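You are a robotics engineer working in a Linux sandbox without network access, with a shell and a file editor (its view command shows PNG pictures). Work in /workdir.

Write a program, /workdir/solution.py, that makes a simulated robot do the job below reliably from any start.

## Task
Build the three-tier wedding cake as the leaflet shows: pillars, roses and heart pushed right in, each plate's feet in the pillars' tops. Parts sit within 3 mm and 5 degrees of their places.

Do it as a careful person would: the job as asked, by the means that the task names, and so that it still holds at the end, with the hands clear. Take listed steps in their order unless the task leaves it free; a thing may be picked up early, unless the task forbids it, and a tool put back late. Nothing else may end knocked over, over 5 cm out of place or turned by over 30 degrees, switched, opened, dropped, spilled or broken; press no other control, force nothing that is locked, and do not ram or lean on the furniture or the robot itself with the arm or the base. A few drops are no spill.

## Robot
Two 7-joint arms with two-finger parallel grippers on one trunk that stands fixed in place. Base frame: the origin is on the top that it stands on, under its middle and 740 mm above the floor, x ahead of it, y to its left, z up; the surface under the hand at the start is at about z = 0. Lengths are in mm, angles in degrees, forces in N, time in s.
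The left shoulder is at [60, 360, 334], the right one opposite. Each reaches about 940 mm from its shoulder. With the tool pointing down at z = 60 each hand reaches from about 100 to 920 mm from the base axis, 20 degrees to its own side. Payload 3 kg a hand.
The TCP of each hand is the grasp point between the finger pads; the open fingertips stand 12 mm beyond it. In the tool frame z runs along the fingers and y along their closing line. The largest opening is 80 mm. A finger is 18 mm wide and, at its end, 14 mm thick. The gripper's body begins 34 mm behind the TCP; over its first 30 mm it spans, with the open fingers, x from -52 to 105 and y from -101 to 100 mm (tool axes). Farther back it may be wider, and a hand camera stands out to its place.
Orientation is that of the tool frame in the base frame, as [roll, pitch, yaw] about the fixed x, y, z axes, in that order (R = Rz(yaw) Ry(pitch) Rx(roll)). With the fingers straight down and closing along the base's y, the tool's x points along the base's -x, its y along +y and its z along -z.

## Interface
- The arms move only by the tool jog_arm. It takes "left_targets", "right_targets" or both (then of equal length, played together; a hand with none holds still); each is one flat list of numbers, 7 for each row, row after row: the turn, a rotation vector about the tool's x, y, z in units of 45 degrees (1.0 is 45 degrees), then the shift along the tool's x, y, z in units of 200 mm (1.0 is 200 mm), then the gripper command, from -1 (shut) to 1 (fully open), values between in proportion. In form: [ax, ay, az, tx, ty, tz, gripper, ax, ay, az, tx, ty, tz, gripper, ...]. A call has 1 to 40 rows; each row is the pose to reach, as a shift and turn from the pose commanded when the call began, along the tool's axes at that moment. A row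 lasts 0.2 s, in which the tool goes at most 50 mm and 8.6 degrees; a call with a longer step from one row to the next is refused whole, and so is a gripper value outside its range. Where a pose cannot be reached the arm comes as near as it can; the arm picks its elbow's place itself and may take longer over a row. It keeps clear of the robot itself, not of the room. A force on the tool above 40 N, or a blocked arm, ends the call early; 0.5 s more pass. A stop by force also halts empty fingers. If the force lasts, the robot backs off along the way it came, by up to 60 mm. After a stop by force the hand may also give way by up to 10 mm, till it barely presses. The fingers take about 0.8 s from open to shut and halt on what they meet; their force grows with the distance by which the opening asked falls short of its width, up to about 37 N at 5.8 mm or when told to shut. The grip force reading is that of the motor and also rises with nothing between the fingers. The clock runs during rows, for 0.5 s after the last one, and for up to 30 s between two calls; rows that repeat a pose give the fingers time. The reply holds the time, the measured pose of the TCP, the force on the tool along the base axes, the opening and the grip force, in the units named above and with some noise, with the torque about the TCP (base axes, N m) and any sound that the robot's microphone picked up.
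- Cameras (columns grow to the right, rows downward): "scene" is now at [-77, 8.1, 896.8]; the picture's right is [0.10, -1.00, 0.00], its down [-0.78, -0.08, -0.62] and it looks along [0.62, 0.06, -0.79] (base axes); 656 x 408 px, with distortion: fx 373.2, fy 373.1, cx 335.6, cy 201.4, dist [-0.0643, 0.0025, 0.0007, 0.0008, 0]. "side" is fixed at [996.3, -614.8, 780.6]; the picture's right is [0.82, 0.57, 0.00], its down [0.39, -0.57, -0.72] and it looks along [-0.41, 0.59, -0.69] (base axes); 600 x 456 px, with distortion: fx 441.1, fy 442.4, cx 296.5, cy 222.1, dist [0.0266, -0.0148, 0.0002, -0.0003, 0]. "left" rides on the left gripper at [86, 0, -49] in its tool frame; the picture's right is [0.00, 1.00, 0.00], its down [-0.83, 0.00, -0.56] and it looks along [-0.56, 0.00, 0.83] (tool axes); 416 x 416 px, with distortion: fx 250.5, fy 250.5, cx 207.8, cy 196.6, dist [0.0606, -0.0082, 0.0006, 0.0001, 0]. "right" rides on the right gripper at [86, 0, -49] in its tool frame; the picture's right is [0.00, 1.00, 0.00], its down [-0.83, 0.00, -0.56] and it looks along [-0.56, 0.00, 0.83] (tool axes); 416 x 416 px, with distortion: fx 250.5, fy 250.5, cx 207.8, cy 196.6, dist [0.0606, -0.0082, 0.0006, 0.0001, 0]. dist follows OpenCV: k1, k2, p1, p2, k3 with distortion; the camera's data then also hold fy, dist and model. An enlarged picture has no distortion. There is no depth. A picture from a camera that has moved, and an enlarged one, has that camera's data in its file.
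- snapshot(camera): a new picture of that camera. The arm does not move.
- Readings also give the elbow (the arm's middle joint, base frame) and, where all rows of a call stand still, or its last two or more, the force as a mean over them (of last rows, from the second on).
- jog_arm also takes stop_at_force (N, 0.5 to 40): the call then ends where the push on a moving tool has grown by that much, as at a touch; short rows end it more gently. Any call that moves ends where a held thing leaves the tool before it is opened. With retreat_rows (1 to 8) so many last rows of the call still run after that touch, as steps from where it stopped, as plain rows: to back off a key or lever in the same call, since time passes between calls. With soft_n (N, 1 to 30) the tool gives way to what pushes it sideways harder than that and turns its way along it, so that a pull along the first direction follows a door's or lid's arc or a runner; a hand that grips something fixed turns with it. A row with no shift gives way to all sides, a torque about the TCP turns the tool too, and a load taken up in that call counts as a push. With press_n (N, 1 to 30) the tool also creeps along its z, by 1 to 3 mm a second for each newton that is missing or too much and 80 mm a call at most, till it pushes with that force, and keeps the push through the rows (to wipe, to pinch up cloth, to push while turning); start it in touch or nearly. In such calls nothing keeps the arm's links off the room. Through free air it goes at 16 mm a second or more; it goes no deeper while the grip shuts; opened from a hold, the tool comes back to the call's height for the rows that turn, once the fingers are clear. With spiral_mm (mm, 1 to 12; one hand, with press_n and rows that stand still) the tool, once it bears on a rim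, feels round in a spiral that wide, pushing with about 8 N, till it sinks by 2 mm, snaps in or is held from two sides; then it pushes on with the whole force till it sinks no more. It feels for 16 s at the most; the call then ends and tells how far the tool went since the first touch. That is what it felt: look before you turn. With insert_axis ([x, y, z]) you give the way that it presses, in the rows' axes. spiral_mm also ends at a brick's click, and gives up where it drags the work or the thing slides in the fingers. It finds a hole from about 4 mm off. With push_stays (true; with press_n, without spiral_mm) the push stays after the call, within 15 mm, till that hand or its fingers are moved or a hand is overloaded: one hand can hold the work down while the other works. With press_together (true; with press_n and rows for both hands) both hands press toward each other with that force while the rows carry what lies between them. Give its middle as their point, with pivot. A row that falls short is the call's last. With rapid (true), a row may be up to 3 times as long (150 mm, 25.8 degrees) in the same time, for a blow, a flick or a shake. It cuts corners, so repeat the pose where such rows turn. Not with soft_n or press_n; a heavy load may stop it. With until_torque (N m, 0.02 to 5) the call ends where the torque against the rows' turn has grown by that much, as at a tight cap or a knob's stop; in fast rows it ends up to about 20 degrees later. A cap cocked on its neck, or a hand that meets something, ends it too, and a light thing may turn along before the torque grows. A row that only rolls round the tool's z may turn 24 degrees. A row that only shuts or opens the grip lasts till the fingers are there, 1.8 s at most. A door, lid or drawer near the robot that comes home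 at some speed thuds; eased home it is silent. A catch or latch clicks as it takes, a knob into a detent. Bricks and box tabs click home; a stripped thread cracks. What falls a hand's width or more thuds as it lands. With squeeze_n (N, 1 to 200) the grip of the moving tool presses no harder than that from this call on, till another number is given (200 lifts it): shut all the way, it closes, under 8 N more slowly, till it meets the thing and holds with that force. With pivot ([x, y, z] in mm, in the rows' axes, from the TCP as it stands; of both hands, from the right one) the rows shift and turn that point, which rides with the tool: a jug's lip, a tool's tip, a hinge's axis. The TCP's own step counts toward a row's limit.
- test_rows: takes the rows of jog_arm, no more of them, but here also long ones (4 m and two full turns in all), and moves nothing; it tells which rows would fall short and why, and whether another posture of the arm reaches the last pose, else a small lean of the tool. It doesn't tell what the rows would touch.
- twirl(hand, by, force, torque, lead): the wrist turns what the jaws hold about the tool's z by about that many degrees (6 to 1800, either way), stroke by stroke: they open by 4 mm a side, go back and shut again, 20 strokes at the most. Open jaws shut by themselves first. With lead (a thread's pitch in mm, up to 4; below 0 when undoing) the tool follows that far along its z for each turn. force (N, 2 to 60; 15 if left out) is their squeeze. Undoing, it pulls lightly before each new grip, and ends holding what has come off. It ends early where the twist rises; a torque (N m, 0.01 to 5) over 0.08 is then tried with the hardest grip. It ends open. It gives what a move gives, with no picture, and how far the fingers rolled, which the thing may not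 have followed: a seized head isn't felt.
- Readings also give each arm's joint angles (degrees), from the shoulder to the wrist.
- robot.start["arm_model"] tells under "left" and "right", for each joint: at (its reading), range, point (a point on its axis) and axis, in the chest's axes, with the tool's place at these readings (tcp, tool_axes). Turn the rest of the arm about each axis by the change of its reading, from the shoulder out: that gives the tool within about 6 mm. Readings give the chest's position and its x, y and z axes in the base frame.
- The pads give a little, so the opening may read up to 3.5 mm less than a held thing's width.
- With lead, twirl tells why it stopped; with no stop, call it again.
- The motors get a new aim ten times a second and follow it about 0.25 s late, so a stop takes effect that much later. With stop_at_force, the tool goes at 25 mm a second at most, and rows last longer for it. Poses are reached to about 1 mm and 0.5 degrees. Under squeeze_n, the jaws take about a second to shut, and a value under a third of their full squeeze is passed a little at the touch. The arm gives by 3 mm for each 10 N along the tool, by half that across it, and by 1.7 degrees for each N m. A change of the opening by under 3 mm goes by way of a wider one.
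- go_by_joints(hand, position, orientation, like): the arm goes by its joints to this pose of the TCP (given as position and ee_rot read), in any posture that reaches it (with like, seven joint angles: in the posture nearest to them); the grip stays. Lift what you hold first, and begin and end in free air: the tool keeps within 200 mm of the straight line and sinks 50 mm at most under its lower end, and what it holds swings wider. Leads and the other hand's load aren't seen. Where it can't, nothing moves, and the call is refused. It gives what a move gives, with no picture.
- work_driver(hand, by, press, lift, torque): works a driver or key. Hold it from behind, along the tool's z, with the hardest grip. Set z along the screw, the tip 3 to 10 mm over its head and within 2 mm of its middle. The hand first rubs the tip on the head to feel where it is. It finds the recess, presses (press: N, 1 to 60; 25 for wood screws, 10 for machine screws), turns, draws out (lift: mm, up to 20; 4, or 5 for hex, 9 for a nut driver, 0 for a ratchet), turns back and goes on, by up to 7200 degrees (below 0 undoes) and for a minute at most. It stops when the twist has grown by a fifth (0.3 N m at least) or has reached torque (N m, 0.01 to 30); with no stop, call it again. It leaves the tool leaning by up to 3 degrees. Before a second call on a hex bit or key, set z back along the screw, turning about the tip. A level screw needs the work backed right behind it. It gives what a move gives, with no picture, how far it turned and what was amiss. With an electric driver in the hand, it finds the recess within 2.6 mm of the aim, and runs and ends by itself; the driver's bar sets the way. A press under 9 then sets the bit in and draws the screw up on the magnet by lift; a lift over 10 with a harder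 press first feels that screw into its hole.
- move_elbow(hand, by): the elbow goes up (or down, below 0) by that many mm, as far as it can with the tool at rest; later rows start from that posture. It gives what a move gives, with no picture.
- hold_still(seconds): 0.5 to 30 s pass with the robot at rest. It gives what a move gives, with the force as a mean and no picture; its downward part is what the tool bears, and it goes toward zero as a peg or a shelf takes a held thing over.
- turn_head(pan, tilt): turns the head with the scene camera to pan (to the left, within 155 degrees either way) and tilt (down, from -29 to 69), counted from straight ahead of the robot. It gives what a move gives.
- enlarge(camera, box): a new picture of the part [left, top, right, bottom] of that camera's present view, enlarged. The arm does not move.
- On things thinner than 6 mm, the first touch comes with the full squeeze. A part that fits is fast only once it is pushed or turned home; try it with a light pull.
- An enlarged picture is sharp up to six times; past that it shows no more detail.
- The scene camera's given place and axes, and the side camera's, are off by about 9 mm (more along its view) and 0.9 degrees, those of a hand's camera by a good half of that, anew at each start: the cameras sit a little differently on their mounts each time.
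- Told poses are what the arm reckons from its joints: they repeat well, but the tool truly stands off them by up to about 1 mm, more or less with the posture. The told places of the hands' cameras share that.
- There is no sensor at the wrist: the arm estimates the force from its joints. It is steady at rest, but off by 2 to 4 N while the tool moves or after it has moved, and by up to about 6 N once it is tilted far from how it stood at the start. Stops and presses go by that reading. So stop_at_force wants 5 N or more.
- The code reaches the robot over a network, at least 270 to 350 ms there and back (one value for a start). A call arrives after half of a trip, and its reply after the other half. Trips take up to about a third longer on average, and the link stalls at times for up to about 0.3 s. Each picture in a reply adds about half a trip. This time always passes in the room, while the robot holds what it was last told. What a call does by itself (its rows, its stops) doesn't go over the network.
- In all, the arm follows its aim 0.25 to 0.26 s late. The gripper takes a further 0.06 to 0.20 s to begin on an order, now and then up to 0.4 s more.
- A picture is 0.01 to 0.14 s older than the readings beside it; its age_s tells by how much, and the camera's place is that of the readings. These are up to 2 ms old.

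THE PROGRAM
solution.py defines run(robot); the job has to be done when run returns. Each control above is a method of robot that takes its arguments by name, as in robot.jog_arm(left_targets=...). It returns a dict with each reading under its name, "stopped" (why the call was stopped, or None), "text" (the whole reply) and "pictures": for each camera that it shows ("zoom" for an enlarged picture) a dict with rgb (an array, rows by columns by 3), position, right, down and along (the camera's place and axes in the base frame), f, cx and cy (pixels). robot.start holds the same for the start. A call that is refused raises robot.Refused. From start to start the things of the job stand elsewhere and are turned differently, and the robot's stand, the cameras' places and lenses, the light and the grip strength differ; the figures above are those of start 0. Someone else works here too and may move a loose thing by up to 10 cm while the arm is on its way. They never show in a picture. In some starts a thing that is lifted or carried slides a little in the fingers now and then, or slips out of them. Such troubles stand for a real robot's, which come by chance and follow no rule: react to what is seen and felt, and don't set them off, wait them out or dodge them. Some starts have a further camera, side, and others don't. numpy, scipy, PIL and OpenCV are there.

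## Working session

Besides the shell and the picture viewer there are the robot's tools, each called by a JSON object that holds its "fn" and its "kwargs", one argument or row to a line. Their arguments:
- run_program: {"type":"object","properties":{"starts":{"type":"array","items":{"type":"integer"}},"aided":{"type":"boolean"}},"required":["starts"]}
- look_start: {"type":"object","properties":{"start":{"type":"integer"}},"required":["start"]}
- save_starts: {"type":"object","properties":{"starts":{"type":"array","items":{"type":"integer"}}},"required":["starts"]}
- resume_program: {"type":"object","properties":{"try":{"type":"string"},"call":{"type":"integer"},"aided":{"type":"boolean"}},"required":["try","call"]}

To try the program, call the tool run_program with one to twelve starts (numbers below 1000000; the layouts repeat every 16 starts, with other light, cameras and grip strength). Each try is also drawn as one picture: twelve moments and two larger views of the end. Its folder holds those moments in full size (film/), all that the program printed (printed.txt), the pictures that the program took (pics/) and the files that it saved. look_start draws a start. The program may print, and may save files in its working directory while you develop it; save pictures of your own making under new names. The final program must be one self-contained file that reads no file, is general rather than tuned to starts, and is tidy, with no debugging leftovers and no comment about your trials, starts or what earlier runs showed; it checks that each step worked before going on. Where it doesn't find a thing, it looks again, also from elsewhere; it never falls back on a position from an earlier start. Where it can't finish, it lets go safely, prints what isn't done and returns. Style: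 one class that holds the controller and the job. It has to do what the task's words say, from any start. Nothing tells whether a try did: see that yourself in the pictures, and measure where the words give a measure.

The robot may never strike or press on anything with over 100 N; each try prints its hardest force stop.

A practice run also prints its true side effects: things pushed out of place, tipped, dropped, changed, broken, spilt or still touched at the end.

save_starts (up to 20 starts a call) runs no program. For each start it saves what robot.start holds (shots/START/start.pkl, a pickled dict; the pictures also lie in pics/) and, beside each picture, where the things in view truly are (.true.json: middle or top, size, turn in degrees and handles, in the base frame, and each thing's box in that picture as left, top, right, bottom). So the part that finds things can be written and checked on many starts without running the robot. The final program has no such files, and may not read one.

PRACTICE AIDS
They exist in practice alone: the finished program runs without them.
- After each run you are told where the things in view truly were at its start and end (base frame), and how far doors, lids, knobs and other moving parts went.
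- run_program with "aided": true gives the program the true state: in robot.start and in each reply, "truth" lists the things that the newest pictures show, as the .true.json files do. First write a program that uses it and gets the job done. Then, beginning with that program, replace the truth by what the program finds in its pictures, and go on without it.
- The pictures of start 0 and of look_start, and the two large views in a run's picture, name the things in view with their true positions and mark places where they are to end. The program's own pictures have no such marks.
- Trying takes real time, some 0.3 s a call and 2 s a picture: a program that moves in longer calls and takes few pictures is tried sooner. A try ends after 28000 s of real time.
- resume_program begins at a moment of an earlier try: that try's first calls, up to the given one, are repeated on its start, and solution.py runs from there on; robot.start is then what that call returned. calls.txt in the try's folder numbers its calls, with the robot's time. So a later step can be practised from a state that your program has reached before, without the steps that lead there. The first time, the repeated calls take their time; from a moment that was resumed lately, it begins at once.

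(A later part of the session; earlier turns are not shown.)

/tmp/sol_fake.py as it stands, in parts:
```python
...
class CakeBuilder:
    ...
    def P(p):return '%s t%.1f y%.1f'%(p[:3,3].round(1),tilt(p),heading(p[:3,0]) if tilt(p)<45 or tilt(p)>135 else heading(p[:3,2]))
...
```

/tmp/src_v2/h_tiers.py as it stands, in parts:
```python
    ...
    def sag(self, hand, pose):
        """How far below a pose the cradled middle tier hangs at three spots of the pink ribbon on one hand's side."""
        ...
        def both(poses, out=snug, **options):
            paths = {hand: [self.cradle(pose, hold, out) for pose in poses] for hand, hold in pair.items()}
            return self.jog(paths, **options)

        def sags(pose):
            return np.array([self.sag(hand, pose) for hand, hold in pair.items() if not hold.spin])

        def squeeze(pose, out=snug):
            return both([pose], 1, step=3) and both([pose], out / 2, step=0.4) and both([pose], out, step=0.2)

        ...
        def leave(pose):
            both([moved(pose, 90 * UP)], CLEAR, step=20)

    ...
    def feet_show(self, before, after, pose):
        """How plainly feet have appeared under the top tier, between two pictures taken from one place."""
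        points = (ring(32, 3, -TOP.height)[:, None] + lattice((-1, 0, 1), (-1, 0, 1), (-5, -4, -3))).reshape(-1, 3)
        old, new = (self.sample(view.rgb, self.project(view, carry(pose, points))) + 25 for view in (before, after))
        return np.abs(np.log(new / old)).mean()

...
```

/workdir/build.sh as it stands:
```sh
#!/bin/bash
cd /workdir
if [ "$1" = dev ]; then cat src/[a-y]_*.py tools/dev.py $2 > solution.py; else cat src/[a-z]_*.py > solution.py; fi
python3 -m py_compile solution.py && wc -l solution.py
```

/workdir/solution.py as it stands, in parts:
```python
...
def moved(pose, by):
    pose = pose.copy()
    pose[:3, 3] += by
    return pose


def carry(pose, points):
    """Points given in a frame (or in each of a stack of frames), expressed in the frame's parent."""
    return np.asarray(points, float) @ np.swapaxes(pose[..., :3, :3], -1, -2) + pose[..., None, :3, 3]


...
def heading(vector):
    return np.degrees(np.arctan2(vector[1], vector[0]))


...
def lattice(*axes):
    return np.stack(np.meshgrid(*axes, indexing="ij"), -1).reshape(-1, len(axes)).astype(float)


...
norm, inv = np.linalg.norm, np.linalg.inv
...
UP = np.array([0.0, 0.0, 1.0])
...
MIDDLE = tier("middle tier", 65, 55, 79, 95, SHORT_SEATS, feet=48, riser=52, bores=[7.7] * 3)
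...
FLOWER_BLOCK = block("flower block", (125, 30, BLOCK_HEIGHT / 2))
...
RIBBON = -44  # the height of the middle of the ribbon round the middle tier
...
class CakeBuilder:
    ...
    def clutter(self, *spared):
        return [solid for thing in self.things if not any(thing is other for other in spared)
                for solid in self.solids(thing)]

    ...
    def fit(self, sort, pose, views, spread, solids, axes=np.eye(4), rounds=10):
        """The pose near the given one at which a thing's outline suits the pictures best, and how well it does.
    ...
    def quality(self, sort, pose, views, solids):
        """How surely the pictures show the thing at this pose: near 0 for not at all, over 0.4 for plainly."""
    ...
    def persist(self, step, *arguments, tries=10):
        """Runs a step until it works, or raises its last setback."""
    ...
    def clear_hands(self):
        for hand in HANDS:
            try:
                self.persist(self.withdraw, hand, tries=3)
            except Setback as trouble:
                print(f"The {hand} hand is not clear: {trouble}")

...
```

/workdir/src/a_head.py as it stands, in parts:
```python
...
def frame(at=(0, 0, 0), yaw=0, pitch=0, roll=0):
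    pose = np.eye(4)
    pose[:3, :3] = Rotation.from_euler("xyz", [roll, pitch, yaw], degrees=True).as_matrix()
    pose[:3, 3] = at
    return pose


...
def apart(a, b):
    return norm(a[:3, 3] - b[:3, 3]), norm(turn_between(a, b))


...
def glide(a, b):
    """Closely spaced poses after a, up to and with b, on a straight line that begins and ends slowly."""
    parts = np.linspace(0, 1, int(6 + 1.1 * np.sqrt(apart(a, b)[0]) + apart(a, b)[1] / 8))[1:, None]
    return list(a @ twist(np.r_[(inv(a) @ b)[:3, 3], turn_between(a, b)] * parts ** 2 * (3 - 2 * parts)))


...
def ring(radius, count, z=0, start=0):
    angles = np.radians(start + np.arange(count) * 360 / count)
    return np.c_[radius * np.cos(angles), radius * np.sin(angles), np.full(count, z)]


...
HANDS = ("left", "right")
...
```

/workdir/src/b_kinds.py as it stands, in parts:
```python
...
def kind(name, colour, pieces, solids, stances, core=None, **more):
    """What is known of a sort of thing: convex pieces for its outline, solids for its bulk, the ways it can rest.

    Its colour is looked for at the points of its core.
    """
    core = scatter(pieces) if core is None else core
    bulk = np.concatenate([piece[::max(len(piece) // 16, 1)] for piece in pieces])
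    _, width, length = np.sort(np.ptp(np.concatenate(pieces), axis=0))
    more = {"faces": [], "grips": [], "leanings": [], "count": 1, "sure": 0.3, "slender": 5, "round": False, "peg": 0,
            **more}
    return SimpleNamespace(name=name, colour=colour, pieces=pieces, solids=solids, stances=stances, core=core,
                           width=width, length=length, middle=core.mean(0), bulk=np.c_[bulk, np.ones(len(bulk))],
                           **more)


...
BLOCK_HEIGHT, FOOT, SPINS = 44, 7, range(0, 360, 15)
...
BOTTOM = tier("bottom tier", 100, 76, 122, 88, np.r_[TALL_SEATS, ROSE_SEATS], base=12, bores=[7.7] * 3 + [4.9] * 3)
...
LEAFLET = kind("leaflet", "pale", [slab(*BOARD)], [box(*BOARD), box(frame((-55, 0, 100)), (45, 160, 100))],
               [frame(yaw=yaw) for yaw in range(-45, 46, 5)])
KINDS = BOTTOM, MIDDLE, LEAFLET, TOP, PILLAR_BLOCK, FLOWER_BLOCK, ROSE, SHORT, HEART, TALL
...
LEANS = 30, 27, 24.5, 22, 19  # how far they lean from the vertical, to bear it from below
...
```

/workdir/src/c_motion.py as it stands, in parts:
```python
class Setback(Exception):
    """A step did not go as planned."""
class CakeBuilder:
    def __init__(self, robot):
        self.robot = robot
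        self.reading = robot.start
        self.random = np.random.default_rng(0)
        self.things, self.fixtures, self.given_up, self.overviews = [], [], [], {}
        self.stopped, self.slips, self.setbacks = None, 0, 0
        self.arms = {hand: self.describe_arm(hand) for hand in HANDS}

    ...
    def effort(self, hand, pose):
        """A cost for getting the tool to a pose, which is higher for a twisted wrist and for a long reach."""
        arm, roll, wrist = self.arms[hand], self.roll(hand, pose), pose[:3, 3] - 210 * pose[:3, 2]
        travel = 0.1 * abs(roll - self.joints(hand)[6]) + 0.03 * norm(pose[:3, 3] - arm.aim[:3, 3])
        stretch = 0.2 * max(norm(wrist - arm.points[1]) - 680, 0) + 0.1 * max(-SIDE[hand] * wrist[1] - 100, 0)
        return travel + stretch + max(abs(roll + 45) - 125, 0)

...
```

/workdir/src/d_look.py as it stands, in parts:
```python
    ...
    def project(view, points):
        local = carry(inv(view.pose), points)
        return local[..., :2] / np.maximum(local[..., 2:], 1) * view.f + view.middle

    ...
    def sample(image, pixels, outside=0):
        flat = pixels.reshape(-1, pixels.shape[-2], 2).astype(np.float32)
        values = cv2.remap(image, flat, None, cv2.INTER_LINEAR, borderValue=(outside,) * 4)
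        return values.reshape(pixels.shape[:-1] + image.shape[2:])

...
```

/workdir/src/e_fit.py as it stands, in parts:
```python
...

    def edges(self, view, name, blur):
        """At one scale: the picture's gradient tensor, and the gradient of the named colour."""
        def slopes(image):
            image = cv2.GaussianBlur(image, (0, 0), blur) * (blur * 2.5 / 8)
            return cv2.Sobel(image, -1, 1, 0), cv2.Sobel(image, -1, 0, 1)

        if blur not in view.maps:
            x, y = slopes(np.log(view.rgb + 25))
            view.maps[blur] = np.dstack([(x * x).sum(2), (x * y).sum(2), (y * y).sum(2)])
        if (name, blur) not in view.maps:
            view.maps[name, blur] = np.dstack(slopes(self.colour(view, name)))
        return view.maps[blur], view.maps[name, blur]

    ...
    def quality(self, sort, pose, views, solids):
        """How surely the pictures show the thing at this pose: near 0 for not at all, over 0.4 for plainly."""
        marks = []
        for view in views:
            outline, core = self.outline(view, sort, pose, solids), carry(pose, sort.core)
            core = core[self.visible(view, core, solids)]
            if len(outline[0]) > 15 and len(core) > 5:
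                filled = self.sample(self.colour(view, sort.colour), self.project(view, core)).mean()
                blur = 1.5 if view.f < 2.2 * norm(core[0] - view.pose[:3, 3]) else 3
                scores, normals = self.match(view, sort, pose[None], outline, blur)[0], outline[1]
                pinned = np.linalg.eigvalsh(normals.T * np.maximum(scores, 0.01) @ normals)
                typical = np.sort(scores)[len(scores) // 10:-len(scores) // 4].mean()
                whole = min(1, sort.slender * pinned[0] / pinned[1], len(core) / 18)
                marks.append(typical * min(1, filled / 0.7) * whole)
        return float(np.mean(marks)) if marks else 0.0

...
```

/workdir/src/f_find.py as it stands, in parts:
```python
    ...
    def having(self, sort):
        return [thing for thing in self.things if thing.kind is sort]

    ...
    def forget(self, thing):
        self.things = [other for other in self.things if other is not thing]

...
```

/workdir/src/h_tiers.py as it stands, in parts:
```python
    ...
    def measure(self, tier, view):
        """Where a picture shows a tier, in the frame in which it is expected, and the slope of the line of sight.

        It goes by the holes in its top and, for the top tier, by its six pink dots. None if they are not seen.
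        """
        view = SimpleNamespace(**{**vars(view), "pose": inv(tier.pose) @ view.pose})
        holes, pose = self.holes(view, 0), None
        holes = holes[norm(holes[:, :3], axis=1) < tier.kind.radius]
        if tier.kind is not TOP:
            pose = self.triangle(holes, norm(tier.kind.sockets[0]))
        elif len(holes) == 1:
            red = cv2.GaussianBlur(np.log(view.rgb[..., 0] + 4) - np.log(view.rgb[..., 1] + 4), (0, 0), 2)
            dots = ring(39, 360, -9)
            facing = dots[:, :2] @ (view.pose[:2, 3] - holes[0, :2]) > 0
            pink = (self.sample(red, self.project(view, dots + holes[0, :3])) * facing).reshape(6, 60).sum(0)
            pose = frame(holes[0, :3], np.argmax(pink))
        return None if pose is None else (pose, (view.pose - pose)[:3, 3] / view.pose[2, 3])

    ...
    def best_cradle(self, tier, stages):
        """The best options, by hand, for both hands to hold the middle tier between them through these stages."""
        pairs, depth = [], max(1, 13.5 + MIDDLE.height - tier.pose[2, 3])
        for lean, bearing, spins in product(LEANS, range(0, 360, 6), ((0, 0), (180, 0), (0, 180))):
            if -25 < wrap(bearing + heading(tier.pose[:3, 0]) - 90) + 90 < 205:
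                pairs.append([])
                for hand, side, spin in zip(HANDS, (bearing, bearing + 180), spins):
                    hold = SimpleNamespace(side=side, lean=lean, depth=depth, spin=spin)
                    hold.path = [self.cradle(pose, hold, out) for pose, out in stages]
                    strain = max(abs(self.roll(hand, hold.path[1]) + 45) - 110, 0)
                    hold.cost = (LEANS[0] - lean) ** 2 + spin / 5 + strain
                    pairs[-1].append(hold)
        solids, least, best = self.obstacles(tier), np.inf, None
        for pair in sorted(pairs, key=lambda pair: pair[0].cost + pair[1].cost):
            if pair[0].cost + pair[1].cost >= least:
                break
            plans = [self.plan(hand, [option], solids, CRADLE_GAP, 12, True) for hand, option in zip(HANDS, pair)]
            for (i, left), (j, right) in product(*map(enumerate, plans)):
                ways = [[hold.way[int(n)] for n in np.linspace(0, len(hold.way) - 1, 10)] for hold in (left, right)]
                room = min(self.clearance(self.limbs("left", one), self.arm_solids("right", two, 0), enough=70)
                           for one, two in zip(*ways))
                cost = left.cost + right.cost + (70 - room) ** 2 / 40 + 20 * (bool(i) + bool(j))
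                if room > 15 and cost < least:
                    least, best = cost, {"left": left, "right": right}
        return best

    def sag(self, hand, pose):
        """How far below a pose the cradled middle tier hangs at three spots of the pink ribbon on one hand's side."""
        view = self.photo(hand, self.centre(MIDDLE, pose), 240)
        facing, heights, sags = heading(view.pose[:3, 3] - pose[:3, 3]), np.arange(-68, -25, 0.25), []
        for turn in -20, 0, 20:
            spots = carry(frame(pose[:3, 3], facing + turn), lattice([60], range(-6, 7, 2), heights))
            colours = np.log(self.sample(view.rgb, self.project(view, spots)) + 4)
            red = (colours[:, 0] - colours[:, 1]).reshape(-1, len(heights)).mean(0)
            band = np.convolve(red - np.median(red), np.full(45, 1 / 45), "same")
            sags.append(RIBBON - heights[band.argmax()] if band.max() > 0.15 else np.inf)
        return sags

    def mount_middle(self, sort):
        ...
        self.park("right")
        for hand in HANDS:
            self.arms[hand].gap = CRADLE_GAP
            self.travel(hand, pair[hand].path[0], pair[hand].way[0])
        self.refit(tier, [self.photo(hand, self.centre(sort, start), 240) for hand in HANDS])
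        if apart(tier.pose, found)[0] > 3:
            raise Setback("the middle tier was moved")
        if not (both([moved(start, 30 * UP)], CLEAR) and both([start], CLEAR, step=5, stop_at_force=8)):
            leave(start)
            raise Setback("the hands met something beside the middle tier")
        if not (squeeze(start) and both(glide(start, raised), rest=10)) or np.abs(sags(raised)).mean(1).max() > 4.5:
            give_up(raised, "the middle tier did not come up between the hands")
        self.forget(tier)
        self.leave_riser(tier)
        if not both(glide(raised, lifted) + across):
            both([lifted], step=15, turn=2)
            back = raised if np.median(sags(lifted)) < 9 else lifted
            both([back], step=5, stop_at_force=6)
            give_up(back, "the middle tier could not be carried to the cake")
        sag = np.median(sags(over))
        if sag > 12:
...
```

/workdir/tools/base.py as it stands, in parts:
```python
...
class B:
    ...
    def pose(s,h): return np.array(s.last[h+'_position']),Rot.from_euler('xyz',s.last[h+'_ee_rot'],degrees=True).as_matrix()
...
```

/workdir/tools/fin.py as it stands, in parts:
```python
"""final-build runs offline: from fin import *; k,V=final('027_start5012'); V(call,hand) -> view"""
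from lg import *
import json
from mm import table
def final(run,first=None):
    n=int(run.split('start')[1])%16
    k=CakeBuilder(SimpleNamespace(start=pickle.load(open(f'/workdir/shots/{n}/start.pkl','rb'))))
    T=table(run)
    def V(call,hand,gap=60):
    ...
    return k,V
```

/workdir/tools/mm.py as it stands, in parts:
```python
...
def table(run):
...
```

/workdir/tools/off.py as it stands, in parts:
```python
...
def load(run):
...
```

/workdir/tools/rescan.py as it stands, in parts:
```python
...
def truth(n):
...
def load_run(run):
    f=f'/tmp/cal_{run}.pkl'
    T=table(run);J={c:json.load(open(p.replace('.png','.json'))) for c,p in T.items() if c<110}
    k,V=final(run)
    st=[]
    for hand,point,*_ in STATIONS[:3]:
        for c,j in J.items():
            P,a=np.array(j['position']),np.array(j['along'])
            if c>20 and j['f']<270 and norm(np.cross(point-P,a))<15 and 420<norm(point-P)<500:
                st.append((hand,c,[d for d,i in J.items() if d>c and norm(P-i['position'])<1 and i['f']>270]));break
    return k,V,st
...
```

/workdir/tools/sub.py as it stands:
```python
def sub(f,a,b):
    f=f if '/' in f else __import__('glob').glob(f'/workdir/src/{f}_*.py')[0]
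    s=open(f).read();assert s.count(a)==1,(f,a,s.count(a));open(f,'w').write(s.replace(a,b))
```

```bash
cd /workdir && PYTHONPATH=$PYTHONPATH:tools python3 - <<'E'
from sub import sub
sub('b','''    more = {"faces": [], "grips": [], "leanings": [], "count": 1, "sure": 0.3, "slender": 5, "round": False, "peg": 0,
            **more}''','''    more = {"faces": [], "grips": [], "leanings": [], "count": 1, "sure": 0.3, "slender": 5, "glimpse": 0.3,
            "round": False, "peg": 0, **more}''')
sub('b','''    Its colour is looked for at the points of its core.
''','''    Its colour is looked for at the points of its core; a glimpse is the share of them that tells its pose.
''')
sub('b','''[frame(yaw=yaw) for yaw in range(-45, 46, 5)])''','''[frame(yaw=yaw) for yaw in range(-45, 46, 5)], glimpse=0.95)''')
sub('e','len(core) / 18)','len(core) / len(sort.core) / sort.glimpse)')
sub('e','''    def edges(self, view, name, blur):''','''    def redness(self, view, blur):
        """How much redder than the icing each pixel is."""
        light = np.log(view.rgb + 4) - self.arms[view.hand].icing
        return cv2.GaussianBlur(light[..., 0] - light[..., 1], (0, 0), blur)

    def edges(self, view, name, blur):''') if False else None
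sub('d' if 'def edges' in open('/workdir/src/d_look.py').read() else 'e','''    def edges(self, view, name, blur):''','''    def redness(self, view, blur):
        """How much redder than the icing each pixel is."""
        light = np.log(view.rgb + 4) - self.arms[view.hand].icing
        return cv2.GaussianBlur(light[..., 0] - light[..., 1], (0, 0), blur)

    def edges(self, view, name, blur):''')
sub('h','''            red = cv2.GaussianBlur(np.log(view.rgb[..., 0] + 4) - np.log(view.rgb[..., 1] + 4), (0, 0), 2)
            dots = ring(39, 360, -9)
''','''            dots, red = ring(39, 360, -9), self.redness(view, 2)
''')
sub('h','''            colours = np.log(self.sample(view.rgb, self.project(view, spots)) + 4)
            red = (colours[:, 0] - colours[:, 1]).reshape(-1, len(heights)).mean(0)
''','''            red = self.sample(self.redness(view, 0.5), self.project(view, spots)).reshape(-1, len(heights)).mean(0)
''')
sub('h','''                    hold.cost = (LEANS[0] - lean) ** 2 + spin / 5 + strain
''','''                    bumps = sum(apart(hold.path[0], pose)[1] < 20 for pose in self.bumped)
                    hold.cost = (LEANS[0] - lean) ** 2 + spin / 5 + strain + 100 * bumps
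''')
sub('h','''            leave(start)
            raise Setback("the hands met''','''            leave(start)
            self.bumped += [hold.path[0] for hold in pair.values()]
            self.given_up = []
            self.forget(tier)
            raise Setback("the hands met''')
sub('c','''self.things, self.fixtures, self.given_up, self.overviews = [], [], [], {}''','''self.things, self.fixtures, self.given_up, self.bumped, self.overviews = [], [], [], [], {}''')
E
./build.sh; cat > /tmp/s2.py <<'E'
from fin import *
k,V=final('048_start300005')
for c,h in (217,'right'),(240,'right'):
    k.photo=lambda *a:V(c,h)
    print(c,k.sag(h,frame((566,319,104))))
E
PYTHONPATH=$PYTHONPATH:tools python3 /tmp/s2.py; grep -n "" runs/048_start300005/calls.txt | sed -n 205,245p | cut -d: -f2 | tr '\n' ';'
```

```text
1821 solution.py
217 [np.float64(2.0), np.float64(2.0), np.float64(2.0)]
240 [np.float64(2.0), np.float64(2.0), np.float64(1.75)]
205 447.1 s jog_arm;206 454.6 s jog_arm;207 456.7 s go_by_joints;208 458.3 s jog_arm;209 458.7 s enlarge;210 459.2 s enlarge;211 461.0 s jog_arm;212 463.5 s jog_arm;213 465.3 s jog_arm;214 469.0 s jog_arm;215 474.3 s jog_arm;216 478.8 s jog_arm;217 479.2 s enlarge;218 487.8 s jog_arm;219 489.9 s jog_arm;220 492.0 s jog_arm;221 495.0 s jog_arm;222 495.4 s enlarge;223 503.2 s jog_arm;224 505.5 s go_by_joints;225 511.7 s jog_arm;226 512.1 s enlarge;227 543.5 s jog_arm;228 545.0 s jog_arm;229 552.2 s jog_arm;230 554.5 s go_by_joints;231 555.9 s jog_arm;232 556.3 s enlarge;233 556.9 s enlarge;234 558.7 s jog_arm;235 561.0 s jog_arm;236 562.8 s jog_arm;237 566.8 s jog_arm;238 572.6 s jog_arm;239 577.0 s jog_arm;240 577.4 s enlarge;241 586.4 s jog_arm;242 587.7 s jog_arm;243 589.8 s jog_arm;244 591.8 s jog_arm;245 594.5 s jog_arm;
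```

```bash
cd /workdir && cp solution.py keep/final_v5a.py && cat > /tmp/aud.py <<'E'
from rescan import *
for run in sys.argv[1:]:
    k,V=final(run);T=table(run);J={c:json.load(open(p.replace('.png','.json'))) for c,p in T.items()}
    mid=[p for s,p in truth(int(run.split('start')[1])%16) if s is MIDDLE][0]
    calls=[c for c,j in J.items() if c>100 and norm(np.array(j['position'][:2])-mid[:2])<215 and j['position'][2]<215 and norm(np.cross(mid+30*UP-j['position'],j['along']))<110]
    # first two consecutive = refit pictures, next = sag
    i=next((i for i,c in enumerate(calls) if c+1 in calls),None)
    if i is None:print(run,'none',calls);continue
    l,r=calls[i],calls[i+1];views=[V(l,'left'),V(r,'right')]
    pose=frame((*mid[:2],95),180)
    pose,_=k.fit(MIDDLE,pose,views,(3,3,0,0,0,0),k.clutter())
    q=[k.quality(MIDDLE,pose,[v],k.clutter()) for v in views]
    s=[c for c in calls if r+3<c<r+10];out=''
    for c,h in zip(s[::-1],('right','left')):
        v=V(c,h);P=moved(pose,9*UP)
        facing, heights = heading(v.pose[:3, 3] - P[:3, 3]), np.arange(-68, -25, 0.25);b=[]
        for turn in -20,0,20:
            spots = carry(frame(P[:3, 3], facing + turn), lattice([60], range(-6, 7, 2), heights))
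            px=k.project(v,spots)
            red = k.sample(k.redness(v,0.5), px).reshape(-1, len(heights)).mean(0)
            band = np.convolve(red - np.median(red), np.full(45, 1 / 45), "same")
            inside=((px>0)&(px<415)).all(1).reshape(-1,len(heights)).all(0)
            b.append('%.1f/%.2f/%d'%(RIBBON - heights[band.argmax()],band.max(),heights[inside].max()))
        out+=' %s %s'%(h[0],' '.join(b))
    print(run.ljust(16),'q %.2f %.2f'%tuple(q),out,flush=True)
E
export OMP_NUM_THREADS=1 OPENBLAS_NUM_THREADS=1; time (cat /tmp/finals.txt | tr ' ' '\n' | PYTHONPATH=$PYTHONPATH:tools xargs -P2 -n10 python3 /tmp/aud.py 2>&1 | sort)
```

```text
027_start1008    q 0.26 0.62 
027_start2001    q 0.52 0.60 
027_start3010    q 0.33 0.65 
027_start4003    q 0.48 0.59 
027_start5012 none []
027_start6005    q 0.86 0.51 
033_start7004    q 0.51 0.64 
033_start7008    q 0.44 0.59 
033_start7010    q 0.40 0.63 
033_start7012    q 0.82 0.54 
033_start7015    q 0.26 0.63 
033_start7022    q 0.88 0.58 
034_start8001    q 0.10 0.64 
034_start8003    q 0.43 0.56 
034_start8005    q 0.92 0.49 
034_start8008    q 0.54 0.50 
034_start8010    q 0.54 0.54 
034_start8015    q 0.87 0.49 
042_start31209   q 0.43 0.54 
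042_start44406   q 0.42 0.61 
042_start52811   q 0.49 0.58 
042_start60813   q 0.54 0.39 
042_start73604   q 0.85 0.47 
042_start86408   q 0.55 0.51 
043_start112000  q 0.39 0.59 
043_start128001  q 0.54 0.60 
043_start144002  q 0.35 0.51 
043_start160003  q 0.42 0.59 
043_start176014  q 0.89 0.44 
047_start200000  q 0.27 0.61 
047_start200002  q 0.36 0.60 
047_start200004  q 0.82 0.56 
047_start200008  q 0.54 0.48 
047_start200010  q 0.52 0.61 
047_start200014  q 0.89 0.52 
048_start300001  q 0.56 0.62 
048_start300003  q 0.52 0.43 
048_start300005  q 0.88 0.49 
048_start300006  q 0.44 0.61 
048_start300009  q 0.55 0.56 
real	0m17.327s
user	0m28.570s
sys	0m1.029s
```

```bash
cd /workdir && sed -i 's/s=\[c for c in calls if r+3<c<r+10\]/s=[c for c in T if r+3<c<r+9]/' /tmp/aud.py && export OMP_NUM_THREADS=1 OPENBLAS_NUM_THREADS=1; time (cat /tmp/finals.txt | tr ' ' '\n' | PYTHONPATH=$PYTHONPATH:tools xargs -P2 -n10 python3 /tmp/aud.py 2>&1 | sort)
```

```text
027_start1008    q 0.26 0.62  r 1.8/0.33/-37 2.0/0.32/-37 1.8/0.29/-37 l 1.8/0.31/-39 2.0/0.25/-40 1.8/0.23/-39
027_start2001    q 0.52 0.60  r 0.2/0.33/-29 0.5/0.32/-29 0.5/0.34/-29 l 1.5/0.25/-33 1.8/0.30/-33 1.8/0.33/-33
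027_start3010    q 0.33 0.65  r 0.2/0.28/-32 0.2/0.33/-33 0.2/0.36/-32 l 1.0/0.26/-28 1.0/0.27/-28 1.0/0.28/-28
027_start4003    q 0.48 0.59  r 1.0/0.33/-32 1.0/0.33/-32 1.0/0.34/-32 l 1.0/0.16/-34 1.2/0.25/-35 1.2/0.27/-35
027_start5012 none []
027_start6005    q 0.86 0.51  r 2.0/0.33/-27 2.2/0.31/-27 2.0/0.33/-27
033_start7004    q 0.51 0.64  r 1.0/0.31/-34 1.2/0.29/-35 1.0/0.30/-34 l 0.8/0.26/-40 1.2/0.28/-40 0.5/0.19/-40
033_start7008    q 0.44 0.59  r 1.2/0.34/-33 1.2/0.31/-34 1.2/0.27/-34 l 1.0/0.29/-39 1.2/0.23/-39 1.0/0.25/-39
033_start7010    q 0.40 0.63  r 0.5/0.28/-35 0.8/0.33/-36 0.5/0.35/-35 l 1.0/0.24/-36 1.2/0.27/-36 1.0/0.30/-35
033_start7012    q 0.82 0.54  r 0.5/0.34/-32 0.8/0.32/-32 0.5/0.35/-32
033_start7015    q 0.26 0.63  r 0.8/0.36/-25 1.0/0.36/-25 0.8/0.34/-25 l 0.5/0.31/-33 0.5/0.23/-34 0.5/0.24/-33
033_start7022    q 0.88 0.58  r 1.2/0.35/-31 1.2/0.29/-31 1.2/0.35/-31
034_start8001    q 0.10 0.64  r 0.5/0.36/-25 0.5/0.36/-25 0.2/0.36/-25 l -12.2/0.14/-25 -11.8/0.17/-25 -12.0/0.24/-25
034_start8003    q 0.43 0.56  r 1.5/0.34/-34 1.8/0.30/-35 1.5/0.24/-34 l 0.8/0.27/-33 1.0/0.26/-33 0.5/0.19/-33
034_start8005    q 0.92 0.49  r 1.8/0.30/-33 1.8/0.27/-34 1.5/0.29/-34
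034_start8008    q 0.54 0.50  r 2.0/0.34/-29 2.0/0.25/-29 2.0/0.26/-29 l 1.0/0.26/-32 1.2/0.33/-32 1.2/0.29/-31
034_start8010    q 0.54 0.54  r 2.0/0.32/-34 2.2/0.31/-35 2.0/0.32/-35 l 2.0/0.27/-35 2.0/0.34/-35 1.8/0.27/-35
034_start8015    q 0.87 0.49  r 0.8/0.32/-34 0.8/0.31/-34 0.8/0.29/-34
042_start31209   q 0.43 0.54  r 3.0/0.33/-27 3.0/0.33/-27 3.0/0.35/-26 l 4.8/0.16/-31 5.0/0.29/-32 4.8/0.30/-32
042_start44406   q 0.42 0.61  r 0.2/0.36/-34 0.2/0.36/-34 0.0/0.35/-33 l 0.8/0.19/-25 1.0/0.29/-25 0.8/0.30/-25
042_start52811   q 0.49 0.58  r -0.8/0.35/-34 -0.8/0.32/-34 -1.0/0.36/-34 l 0.8/0.23/-27 1.0/0.29/-28 0.8/0.31/-28
042_start60813   q 0.54 0.39  r 2.2/0.34/-40 2.5/0.33/-40 2.5/0.34/-40 l 0.5/0.27/-30 0.5/0.23/-30 0.5/0.32/-30
042_start73604   q 0.85 0.47  r 0.5/0.37/-29 0.8/0.33/-30 0.8/0.35/-30
042_start86408   q 0.55 0.51  r 2.8/0.37/-34 2.8/0.29/-34 2.8/0.33/-33 l 2.8/0.29/-33 2.5/0.35/-34 2.5/0.31/-34
043_start112000  q 0.39 0.59  r 0.8/0.34/-27 0.8/0.35/-27 0.8/0.37/-26 l 1.2/0.20/-40 2.0/0.23/-40 1.2/0.28/-40
043_start128001  q 0.54 0.60  r 0.5/0.37/-28 0.5/0.36/-28 0.5/0.35/-28 l 1.2/0.25/-34 1.5/0.30/-34 1.2/0.32/-34
043_start144002  q 0.35 0.51  r 0.2/0.30/-33 0.2/0.33/-33 0.2/0.35/-33 l 0.8/0.26/-34 1.0/0.29/-35 1.0/0.31/-34
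043_start160003  q 0.42 0.59  r 1.2/0.36/-25 1.2/0.39/-25 1.0/0.39/-25 l 1.0/0.20/-30 1.5/0.28/-30 1.2/0.30/-30
043_start176014  q 0.89 0.44  r 0.2/0.34/-31 0.2/0.30/-31 0.2/0.33/-31
047_start200000  q 0.27 0.61  r 1.8/0.33/-32 1.8/0.29/-32 1.5/0.27/-32 l 1.5/0.27/-25 1.5/0.21/-25 1.2/0.24/-25
047_start200002  q 0.36 0.60  r 0.8/0.29/-36 0.8/0.34/-37 0.8/0.37/-36 l 1.0/0.26/-34 1.2/0.28/-34 1.2/0.29/-34
047_start200004  q 0.82 0.56  r 1.0/0.35/-38 1.0/0.32/-38 1.0/0.35/-38
047_start200008  q 0.54 0.48  r 3.5/0.35/-39 3.5/0.33/-39 3.5/0.35/-39 l 3.8/0.28/-29 4.0/0.35/-29 4.0/0.35/-29
047_start200010  q 0.52 0.61  r 0.8/0.34/-32 1.0/0.29/-32 0.8/0.35/-32 l 1.0/0.27/-33 1.2/0.36/-34 1.2/0.27/-34
047_start200014  q 0.89 0.52  r 3.0/0.33/-38 3.0/0.30/-38 3.0/0.27/-38
048_start300001  q 0.56 0.62  r 0.2/0.34/-35 0.2/0.32/-35 0.0/0.35/-35 l 1.2/0.21/-39 1.5/0.25/-40 1.2/0.28/-39
048_start300003  q 0.52 0.43  r 18.5/0.32/-25 18.5/0.36/-25 18.5/0.33/-25
048_start300005  q 0.88 0.49  r 2.0/0.27/-36 2.0/0.24/-36 2.0/0.27/-36
048_start300006  q 0.44 0.61  r 0.2/0.34/-33 0.5/0.35/-33 0.5/0.36/-33 l 0.8/0.19/-32 0.8/0.28/-32 0.8/0.30/-31
048_start300009  q 0.55 0.56  r 2.2/0.34/-31 2.0/0.33/-31 2.0/0.36/-31 l 5.0/0.21/-32 5.5/0.31/-32 5.2/0.33/-32
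real	0m13.794s
user	0m26.296s
sys	0m0.705s
```

```bash
cd /workdir && PYTHONPATH=$PYTHONPATH:tools python3 - <<'E'
from sub import sub
sub('h','''if band.max() > 0.15 else np.inf)''','''if band.max() > 0.1 else np.inf)''')
sub('h','''        if not (squeeze(start) and both(glide(start, raised), rest=10)) or np.abs(sags(raised)).mean(1).max() > 4.5:
''','''        lifts = squeeze(start) and both(glide(start, raised), rest=10)
        if not lifts or np.median(np.abs(sags(raised)), 1).max() > 4.5:
''')
sub('f','''views[-1:], solids) < 0.6 * sort.sure:''','''views[-1:], solids) < 0.5 * sort.sure:''')
sub('c','''        """A cost for getting the tool to a pose, which is higher for a twisted wrist and for a long reach."""
''','''        """A cost for getting the tool to a pose, which is higher for a twisted wrist and for a long reach.

        After setbacks it is shuffled more and more, so that the next look or grip comes from elsewhere.
        """
''')
sub('c','''        return travel + stretch + max(abs(roll + 45) - 125, 0)
''','''        return travel + stretch + max(abs(roll + 45) - 125, 0) + self.random.uniform(0, 16 * min(self.setbacks, 5))
''')
sub('d','''        """Options for looking at a point, slanted from the vertical by so much, with nothing in the line of sight.

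        After a setback their costs are shuffled a little, so that the next look comes from elsewhere.
        """
''','''        """Options for looking at a point, slanted from the vertical by so much, with nothing in the line of sight."""
''')
sub('d','''                cost = 12 * (i + j) + self.effort(hand, pose) + self.random.uniform(0, 20 * min(self.setbacks, 4))
                options.append(SimpleNamespace(path=[pose], yaw=yaw, cost=cost))
''','''                options.append(SimpleNamespace(path=[pose], yaw=yaw, cost=12 * (i + j) + self.effort(hand, pose)))
''')
E
./build.sh; cat > /tmp/aud2.py <<'E'
from rescan import *
for run in sys.argv[1:]:
    k,V=final(run);T=table(run);J={c:json.load(open(p.replace('.png','.json'))) for c,p in T.items()}
    cake=k.having(BOTTOM)[0].pose
    calls=[c for c,j in J.items() if c>200 and abs(j['along'][2])<0.12 and 200<j['position'][2]<290]
    out=''
    for a,b in zip(calls,calls[1:]):
        if b-a==3 and norm(np.subtract(J[a]['position'],J[b]['position']))<1:
            res=[]
            for h in HANDS:
                va,vb=V(a,h),V(b,h)
                P=frame((*cake[:2,3],273+FOOT+9),heading(cake[:3,0]))
                res.append([k.feet_show(va,vb,P@frame(yaw=y)) for y in (0,60)])
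            r=max(res,key=max);out+='  %d: %.2f %.2f'%(a,*r)
    print(run.ljust(16),out,flush=True)
E
sed -n '/for rise in FOOT + 9/,/self.let_go/p' src/h_tiers.py >/dev/null; export OMP_NUM_THREADS=1 OPENBLAS_NUM_THREADS=1; time (cat /tmp/finals.txt | tr ' ' '\n' | PYTHONPATH=$PYTHONPATH:tools xargs -P2 -n10 python3 /tmp/aud2.py 2>&1 | sort)
```

```text
1821 solution.py
027_start1008      338: 0.07 0.04
027_start2001      303: 0.02 0.03  311: 0.01 0.01
027_start3010      336: 0.03 0.01
027_start4003      311: 0.03 0.04
027_start5012    
027_start6005      301: 0.07 0.06
033_start7004      310: 0.03 0.04
033_start7008      338: 0.06 0.04
033_start7010      357: 0.07 0.07
033_start7012      367: 0.05 0.04
033_start7015      307: 0.04 0.02
033_start7022      393: 0.05 0.03
034_start8001      327: 0.02 0.01  335: 0.03 0.04
034_start8003      312: 0.05 0.01
034_start8005      308: 0.03 0.06
034_start8008      396: 0.05 0.05
034_start8010      358: 0.03 0.03
034_start8015      320: 0.07 0.06
042_start31209     344: 0.07 0.03
042_start44406     320: 0.11 0.10
042_start52811     319: 0.03 0.02
042_start60813     330: 0.06 0.10
042_start73604     354: 0.06 0.03
042_start86408     397: 0.04 0.01
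043_start112000    353: 0.12 0.11
043_start128001    315: 0.02 0.01  323: 0.06 0.05
043_start144002    442: 0.05 0.06
043_start160003    339: 0.02 0.01
043_start176014    411: 0.05 0.08
047_start200000    345: 0.04 0.02
047_start200002    370: 0.05 0.03
047_start200004    359: 0.03 0.01
047_start200008    379: 0.02 0.02
047_start200010    397: 0.04 0.02
047_start200014    407: 0.04 0.02
048_start300001    314: 0.07 0.06  322: 0.04 0.02
048_start300003  
048_start300005  
048_start300006    319: 0.04 0.05
048_start300009    339: 0.06 0.05
real	0m14.151s
user	0m24.420s
sys	0m0.791s
```

```bash
cd /workdir && sed -i 's/273+FOOT+9/301+FOOT+9/' /tmp/aud2.py; export OMP_NUM_THREADS=1 OPENBLAS_NUM_THREADS=1; time (cat /tmp/finals.txt | tr ' ' '\n' | PYTHONPATH=$PYTHONPATH:tools xargs -P2 -n10 python3 /tmp/aud2.py 2>&1 | sort | paste - - | column -t -s$'\t')
```

```text
bash: column: command not found

real	0m10.378s
user	0m19.503s
sys	0m0.623s
```

```bash
cd /workdir && export OMP_NUM_THREADS=1 OPENBLAS_NUM_THREADS=1; (cat /tmp/finals.txt | tr ' ' '\n' | PYTHONPATH=$PYTHONPATH:tools xargs -P2 -n10 python3 /tmp/aud2.py 2>&1 | sort | paste - -)
```

```text
027_start1008      338: 0.51 0.07	027_start2001      303: 0.03 0.23  311: 0.56 0.01
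027_start3010      336: 0.41 0.01	027_start4003      311: 0.53 0.04
027_start5012    	027_start6005      301: 0.60 0.05
033_start7004      310: 0.67 0.01	033_start7008      338: 0.42 0.03
033_start7010      357: 0.57 0.06	033_start7012      367: 0.39 0.05
033_start7015      307: 0.72 0.03	033_start7022      393: 0.41 0.05
034_start8001      327: 0.02 0.10  335: 0.16 0.04	034_start8003      312: 0.46 0.06
034_start8005      308: 0.53 0.07	034_start8008      396: 0.63 0.07
034_start8010      358: 0.61 0.05	034_start8015      320: 0.54 0.08
042_start31209     344: 0.45 0.04	042_start44406     320: 0.68 0.71
042_start52811     319: 0.48 0.02	042_start60813     330: 0.45 0.08
042_start73604     354: 0.43 0.06	042_start86408     397: 0.54 0.02
043_start112000    353: 0.47 0.13	043_start128001    315: 0.03 0.28  323: 0.50 0.06
043_start144002    442: 0.48 0.07	043_start160003    339: 0.40 0.01
043_start176014    411: 0.40 0.08	047_start200000    345: 0.47 0.03
047_start200002    370: 0.48 0.03	047_start200004    359: 0.49 0.01
047_start200008    379: 0.29 0.02	047_start200010    397: 0.57 0.02
047_start200014    407: 0.76 0.03	048_start300001    314: 0.08 0.49  322: 0.68 0.03
048_start300003  	048_start300005  
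048_start300006    319: 0.34 0.05	048_start300009    339: 0.56 0.04
```

```bash
cd /workdir && sed -i 's/r=max(res,key=max);out+=.*/out+=str(np.round(res,2).tolist())/' /tmp/aud2.py && PYTHONPATH=$PYTHONPATH:tools python3 /tmp/aud2.py 042_start44406 043_start112000; awk 'length>120' solution.py | wc -l; grep -nE "truth|open\(|pickle" solution.py; python3 -m pyflakes solution.py 2>&1 | head; cp solution.py keep/final_v5.py; sed -n 1,60p tools/fake2.py
```

```text
042_start44406   [[0.6399999856948853, 0.09000000357627869], [0.6800000071525574, 0.7099999785423279]]
043_start112000  [[0.4699999988079071, 0.12999999523162842], [0.10999999940395355, 0.11999999731779099]]
0
python3.13: No module named pyflakes
"""whole job on the kinematic stand-in with perception stubbed; usage: fake2.py N..."""
import sys,os,time,pickle,numpy as np
sys.path.insert(0,'/workdir/tools')
from fake import Fake
from kin import truth
M={};exec(open(os.environ.get('SOL','/workdir/solution.py')).read(),M);globals().update({k:v for k,v in M.items() if not k.startswith('__')})
KN={'bottom':BOTTOM,'middle':MIDDLE,'top cake':TOP,'white':TALL,'gold':SHORT,'rose':ROSE,'heart':HEART,'pillar block':PILLAR_BLOCK,'flower block':FLOWER_BLOCK,'leaflet':LEAFLET}
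def poses(T):
    out=[]
    for t in T:
        key=[a for a in KN if a in t['name']]
        if not key:continue
        s=KN[key[0]];c=np.array(t['centre'],float)
        if s.peg:P=frame(c,t['yaw'],0,t['tilt'] if t['tilt']>5 else 0)@frame((0,0,-t['size'][2]/2))
        elif s is LEAFLET:P=frame((*c[:2],0),t['yaw']-90)
        elif s.round:P=frame((*c[:2],s.top),t['yaw']+90)
        else:P=frame(c,t['yaw'])
        out.append((s,P))
    return out
def DEV(k):
    R=k.robot;T=poses(ALL.get(N) or truth(N))
    for s,P in T:k.add(s,P,s is BOTTOM).studied=True
    if k.missing(LEAFLET):k.add(LEAFLET,frame((300,-283,0)))
    if k.missing(BOTTOM):k.add(BOTTOM,frame((615,50,88),180),True)
    print(N,'unknown',[s.name for s in KINDS if k.missing(s)],end=' ')
    for a in k.arms.values():a.icing=np.log([210,200,180])
    k.orient=lambda:None;k.scan=lambda *a:None;k.fit=lambda s,p,*a,**kw:(p,.8);k.quality=lambda *a:.8;k.hole_offset=lambda *a:np.zeros(3);k.locate=lambda t,*a,f=k.locate:[k.look(h,t.pose[:3,3],200,(34,45,25),(260,330),t) for h in k.nearer_first(t.pose[:3,3])[::-1]]
    k.holds=lambda h:True;k.sag=lambda *a:[0,0,0];fs=iter([1,0]*9);k.feet_show=lambda *a:next(fs)
    k.overviews={0:k.photo('left')};sample=k.sample;k.sample=lambda im,px,*a:np.ones(3)
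    jog=R.jog_arm
    def j(**kw):
        r=jog(**kw)
        for h in HANDS:
            if k.arms[h].load:r[h+'_finger_gap']=k.arms[h].load.grip.width
        return r
    R.jog_arm=j;k.build()
M['DEV']=DEV
ALL=pickle.load(open('/workdir/tools/alltruth.pkl','rb')) if os.path.exists('/workdir/tools/alltruth.pkl') else {}
for N in map(int,sys.argv[1:]):
    os.makedirs(f'/tmp/f{N}',exist_ok=True);os.chdir(f'/tmp/f{N}');t=time.time();R=Fake(N,M);M['run'](R);print('  sim %.0f s, real %.0f s, calls %d'%(R.r['time_s'],time.time()-t,R.n))
```

```bash
cd /workdir && cat /tmp/x.py; cat tools/dev.py; sed -n 250,270p runs/048_start300003/calls.txt | tr '\n' ';'; export OMP_NUM_THREADS=1 OPENBLAS_NUM_THREADS=1; timeout 500 python3 tools/fake2.py 3 9 2>&1 | tail
```

```text
def DEV(k):
    for h in HANDS:k.arms[h].gap=60
    def rep(tag):
        print(tag,k.stopped if hasattr(k,'stopped') else '',[(h[0],k.tool(h)[:3,3].round(1).tolist(),np.round(apart(k.tool(h),k.arms[h].aim),1).tolist(),k.reading[h+'_wrist_force']) for h in HANDS])
    rep('start');print([k.joints(h).tolist() for h in HANDS],[k.reading[h+'_elbow'] for h in HANDS],[k.reading[h+'_ee_rot'] for h in HANDS])
    top={h:k.tool(h) for h in HANDS}
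    k.jog({h:[moved(top[h],-30*UP)] for h in HANDS},step=5,stop_at_force=8);rep('down');print([k.joints(h).tolist() for h in HANDS])
    for h in HANDS:k.photo(h)
    k.call('enlarge',camera='scene',box=[150,60,400,260])
    k.jog({h:[top[h]] for h in HANDS},step=5);rep('up')
    for z in range(5,31,5):
        k.jog({h:[moved(top[h],-z*UP)] for h in HANDS},step=5,stop_at_force=15);rep(z)
    k.jog({h:[top[h]] for h in HANDS},step=5);rep('up')


# ---- development logging only
import pickle,time,traceback,sys,resource,base64,copy
np.set_printoptions(suppress=True,linewidth=220,precision=2)
def run(robot):
    if 'RESUME' in globals():
        S=pickle.loads(base64.b64decode(RESUME));CakeBuilder.describe_arm=lambda s,h:S['arms'][h]
    k=CakeBuilder(robot)
    if 'RESUME' in globals():
        for nm,p,pl in S['things']:k.add([s for s in KINDS if s.name==nm][0],p,pl).studied=True
        for h,a in k.arms.items():a.aim=S['aims'][h] if S['aims'] else k.tool(h);a.gap=min(80,round(k.gap(h)));a.load=None
        for v in S['overviews']:v.rgb=cv2.imdecode(v.rgb,1).astype(np.float32);v.maps={}
        k.overviews=dict(enumerate(S['overviews']));k.fixtures=S['fixtures'];k.orient=lambda:None
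    log=dict(views=[],fits=[],events=[]);t0=time.time();out=open('trace.txt','w')
    def say(*a):
        out.write('%.0f/%.0f #%d '%(k.reading['time_s'],time.time()-t0,n[0])+' '.join('%.2f'%x if isinstance(x,(float,np.floating)) else str(x) for x in a)+'\n');out.flush()
    n=[0];last=[None];k.say=say
    def P(p):return '%s t%.1f y%.1f'%(p[:3,3].round(1),tilt(p),heading(p[:3,0]) if tilt(p)<45 or tilt(p)>135 else heading(p[:3,2]))
    def wrapm(name,after=None,before=None):
        f=getattr(k,name)
        def g(*a,**kw):
            if before:before(*a,**kw)
            r=f(*a,**kw)
            if after:after(r,*a,**kw)
            return r
        setattr(k,name,g)
    def idx(v):return getattr(v,'n',-1)
    def dump():
        for v in log['views']:k.rectify(v)
        arms={h:SimpleNamespace(**{**vars(a),'load':None}) for h,a in k.arms.items()}
        pickle.dump(dict(log,arms=arms,things=[(t.kind.name,t.pose,t.placed) for t in k.things]),open('log.pkl','wb'))
    def a_call(r,c,**kw):
        n[0]+=1
        if c=='enlarge':
            last[0]=r.get('truth');return
        if c=='hold_still':return
        if c=='test_rows':say('  test_rows',{a:b for a,b in r.items() if a!='pictures'});return
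        for h in HANDS:
            if h+'_targets' in kw or kw.get('hand')==h:
                say('  .',c[:3],h[0],len(kw.get(h+'_targets',[]))//7,P(k.tool(h)),'lag',np.array(apart(k.tool(h),k.arms[h].aim)),'F',np.array(r[h+'_wrist_force']).round(1),'gap',r[h+'_finger_gap'],r[h+'_finger_force'],('STOP '+r['stopped'][:200]) if r['stopped'] else '')
        if 'sound' in r['text'].lower():say('   SOUND',[l for l in r['text'].split('\n') if 'sound' in l.lower()])
    wrapm('call',a_call)
    def a_photo(v,*a,**kw):
        v.stack=[f.name for f in traceback.extract_stack() if f.name not in('g','a_photo','run','<listcomp>')][-4:];v.tools={h:k.tool(h) for h in HANDS};v.things=[(t.kind.name,t.pose.copy(),t.placed) for t in k.things];v.call=n[0];v.truth=k.truth=last[0];v.n=len(log['views']);v.aims={h:a.aim for h,a in k.arms.items()};v.fixtures=list(k.fixtures);v.over=[idx(w) for w in k.overviews.values()];w=copy.copy(v);w.maps={};w.rgb=cv2.imencode('.png',v.rgb.astype(np.uint8))[1];log['views'].append(w);v.n%25==0 and dump();say('  photo',len(log['views'])-1,v.hand,v.stack[-3:])
    wrapm('photo',a_photo)
    def a_fit(r,sort,pose,views,spread,*a,**kw):
        who=[f.name for f in traceback.extract_stack() if f.name not in('g','a_fit','<listcomp>')][-1]
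        if who=='search':return
        log['fits'].append(dict(who=who,sort=sort.name,start=pose,pose=r[0],q=r[1],views=[idx(v) for v in views],spread=spread,vp=[v.pose.copy() for v in views]))
        if who!='take_stock' or len(log['views'])-1==idx(views[0]) and views[0].f>260:say(' fit',len(log['fits'])-1,who,sort.name,log['fits'][-1]['views'],'q',r[1],P(r[0]),'d',(r[0]-pose)[:3,3].round(1),'a%.1f'%apart(r[0],pose)[1])
    wrapm('fit',a_fit)
    wrapm('add',lambda r,*a,**kw:say('ADD',r.kind.name,P(r.pose),'placed' if r.placed else ''))
    wrapm('hole_offset',lambda r,v,*a:say(' offset',v.hand,r))
    wrapm('measure',lambda r,t,v:say(' measure',v.hand,None if r is None else P(t.pose@r[0])))
    wrapm('find_cake',lambda r:say('CAKE',P(k.having(BOTTOM)[0].pose)))
    wrapm('drag',before=lambda p,w:say('DRAG',P(p.pose),w))
    wrapm('stroke',lambda r,*a:say(' stroke',r and (r[0],P(r[1].path[2]),round(r[1].room))))
    wrapm('best_cradle',lambda r,t,*a:say('CRADLE',r and [(o.lean,o.spin,int(wrap(o.side+heading(t.pose[:3,0]))),round(o.room)) for o in r.values()]))
    wrapm('sag',lambda r,h,p:say(' sag',h,'/'.join('%.1f'%x for x in r),[(t['centre'],t['tilt']) for t in k.truth or [] if 'middle' in t['name']]))
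    wrapm('feet_show',lambda r,*a:say(' feet',float(r)))
    wrapm('locate',lambda r,t,*a:say(' located',P(t.pose)))
    wrapm('calibrate',lambda r,h,t:say('CAL',h,P(r),k.arms[h].skew[:3,3],k.arms[h].focus))
    wrapm('take',before=lambda h,t,o:say('TAKE',h,t.kind.name,P(t.pose),getattr(o.grip,'family',''),'slope',o.slope,'room',o.room))
    wrapm('post_lookout',lambda r,*a:say(' eyes',r),lambda h,w,*a:say('WORK',h,P(w.path[1]),'room',w.room))
    wrapm('set_down',before=lambda h:say('SET DOWN',h))
    wrapm('park',before=lambda h,**kw:say(' park',h))
    wrapm('recover',before=lambda:say('RECOVER'))
    init=Setback.__init__
    Setback.__init__=lambda s,*a:(init(s,*a),say('SETBACK',*a))[0]
    try:
        DEV(k) if 'DEV' in globals() else k.build()
    except Exception:
        traceback.print_exc(file=sys.stdout)
    finally:
        dump();say('END','MB',resource.getrusage(resource.RUSAGE_SELF).ru_maxrss//1024,'cpu',time.process_time())
250 509.2 s jog_arm;251 510.8 s go_by_joints;252 518.1 s jog_arm;253 519.8 s go_by_joints;254 520.1 s enlarge;255 527.7 s jog_arm;256 529.5 s go_by_joints;257 532.3 s jog_arm;258 532.6 s enlarge;259 543.8 s jog_arm;260 545.2 s jog_arm;261 553.3 s jog_arm;262 555.6 s go_by_joints;263 557.0 s jog_arm;264 557.3 s enlarge;265 557.8 s enlarge;266 559.7 s jog_arm;267 561.6 s jog_arm;268 562.9 s hold_still;269 564.7 s jog_arm;270 567.6 s jog_arm;Not done: rose, tall pillar, middle tier, short pillar, top tier, heart
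  sim 448 s, real 4 s, calls 107
Setback: the bottom tier was not found
Setback: the bottom tier was not found
Setback: the bottom tier was not found
Setback: the bottom tier was not found
Setback: the bottom tier was not found
Giving up: the bottom tier was not found
Not done: rose, tall pillar, middle tier, short pillar, top tier, heart
  sim 445 s, real 5 s, calls 108
```

```bash
cd /workdir && export OMP_NUM_THREADS=1 OPENBLAS_NUM_THREADS=1; PYTHONPATH=$PYTHONPATH:tools python3 tools/mkfin.py 048_start300003; sed -n 243,251p runs/048_start300003/calls.txt | tr '\n' ';'; ./build.sh dev; cp solution.py /tmp/devsol.py; SOL=/tmp/devsol.py timeout 500 python3 tools/fake2.py 3 9 2>&1 | tail -5
cat > /tmp/x.py <<'E'
def DEV(k):
    k.things=[t for t in k.things if t.kind is not FLOWER_BLOCK]
    k.given_up=[FLOWER_BLOCK]
    k.persist(k.mount_middle,MIDDLE)
    k.clear_hands()
E
./build.sh dev "/tmp/resume.py /tmp/x.py"
```

```text
[('middle tier', [506.0, 318.0, 95.0]), ('top tier', [545.0, -232.0, 85.0]), ('heart', [699.0, 470.0, 22.0]), ('short pillar', [758.0, -275.0, 16.0]), ('short pillar', [740.0, -214.0, 16.0]), ('short pillar', [692.0, -113.0, 0.0]), ('pillar block', [711.0, -223.0, 22.0]), ('leaflet', [347.0, -290.0, 0.0])]
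243 480.6 s jog_arm;244 482.4 s jog_arm;245 482.8 s enlarge;246 483.3 s enlarge;247 490.4 s jog_arm;248 491.8 s go_by_joints;249 500.8 s jog_arm;250 509.2 s jog_arm;251 510.8 s go_by_joints;1893 solution.py
3 unknown ['flower block'] The cake is built.
  sim 502 s, real 40 s, calls 178
9 unknown ['flower block'] The cake is built.
  sim 484 s, real 34 s, calls 178
1899 solution.py
```

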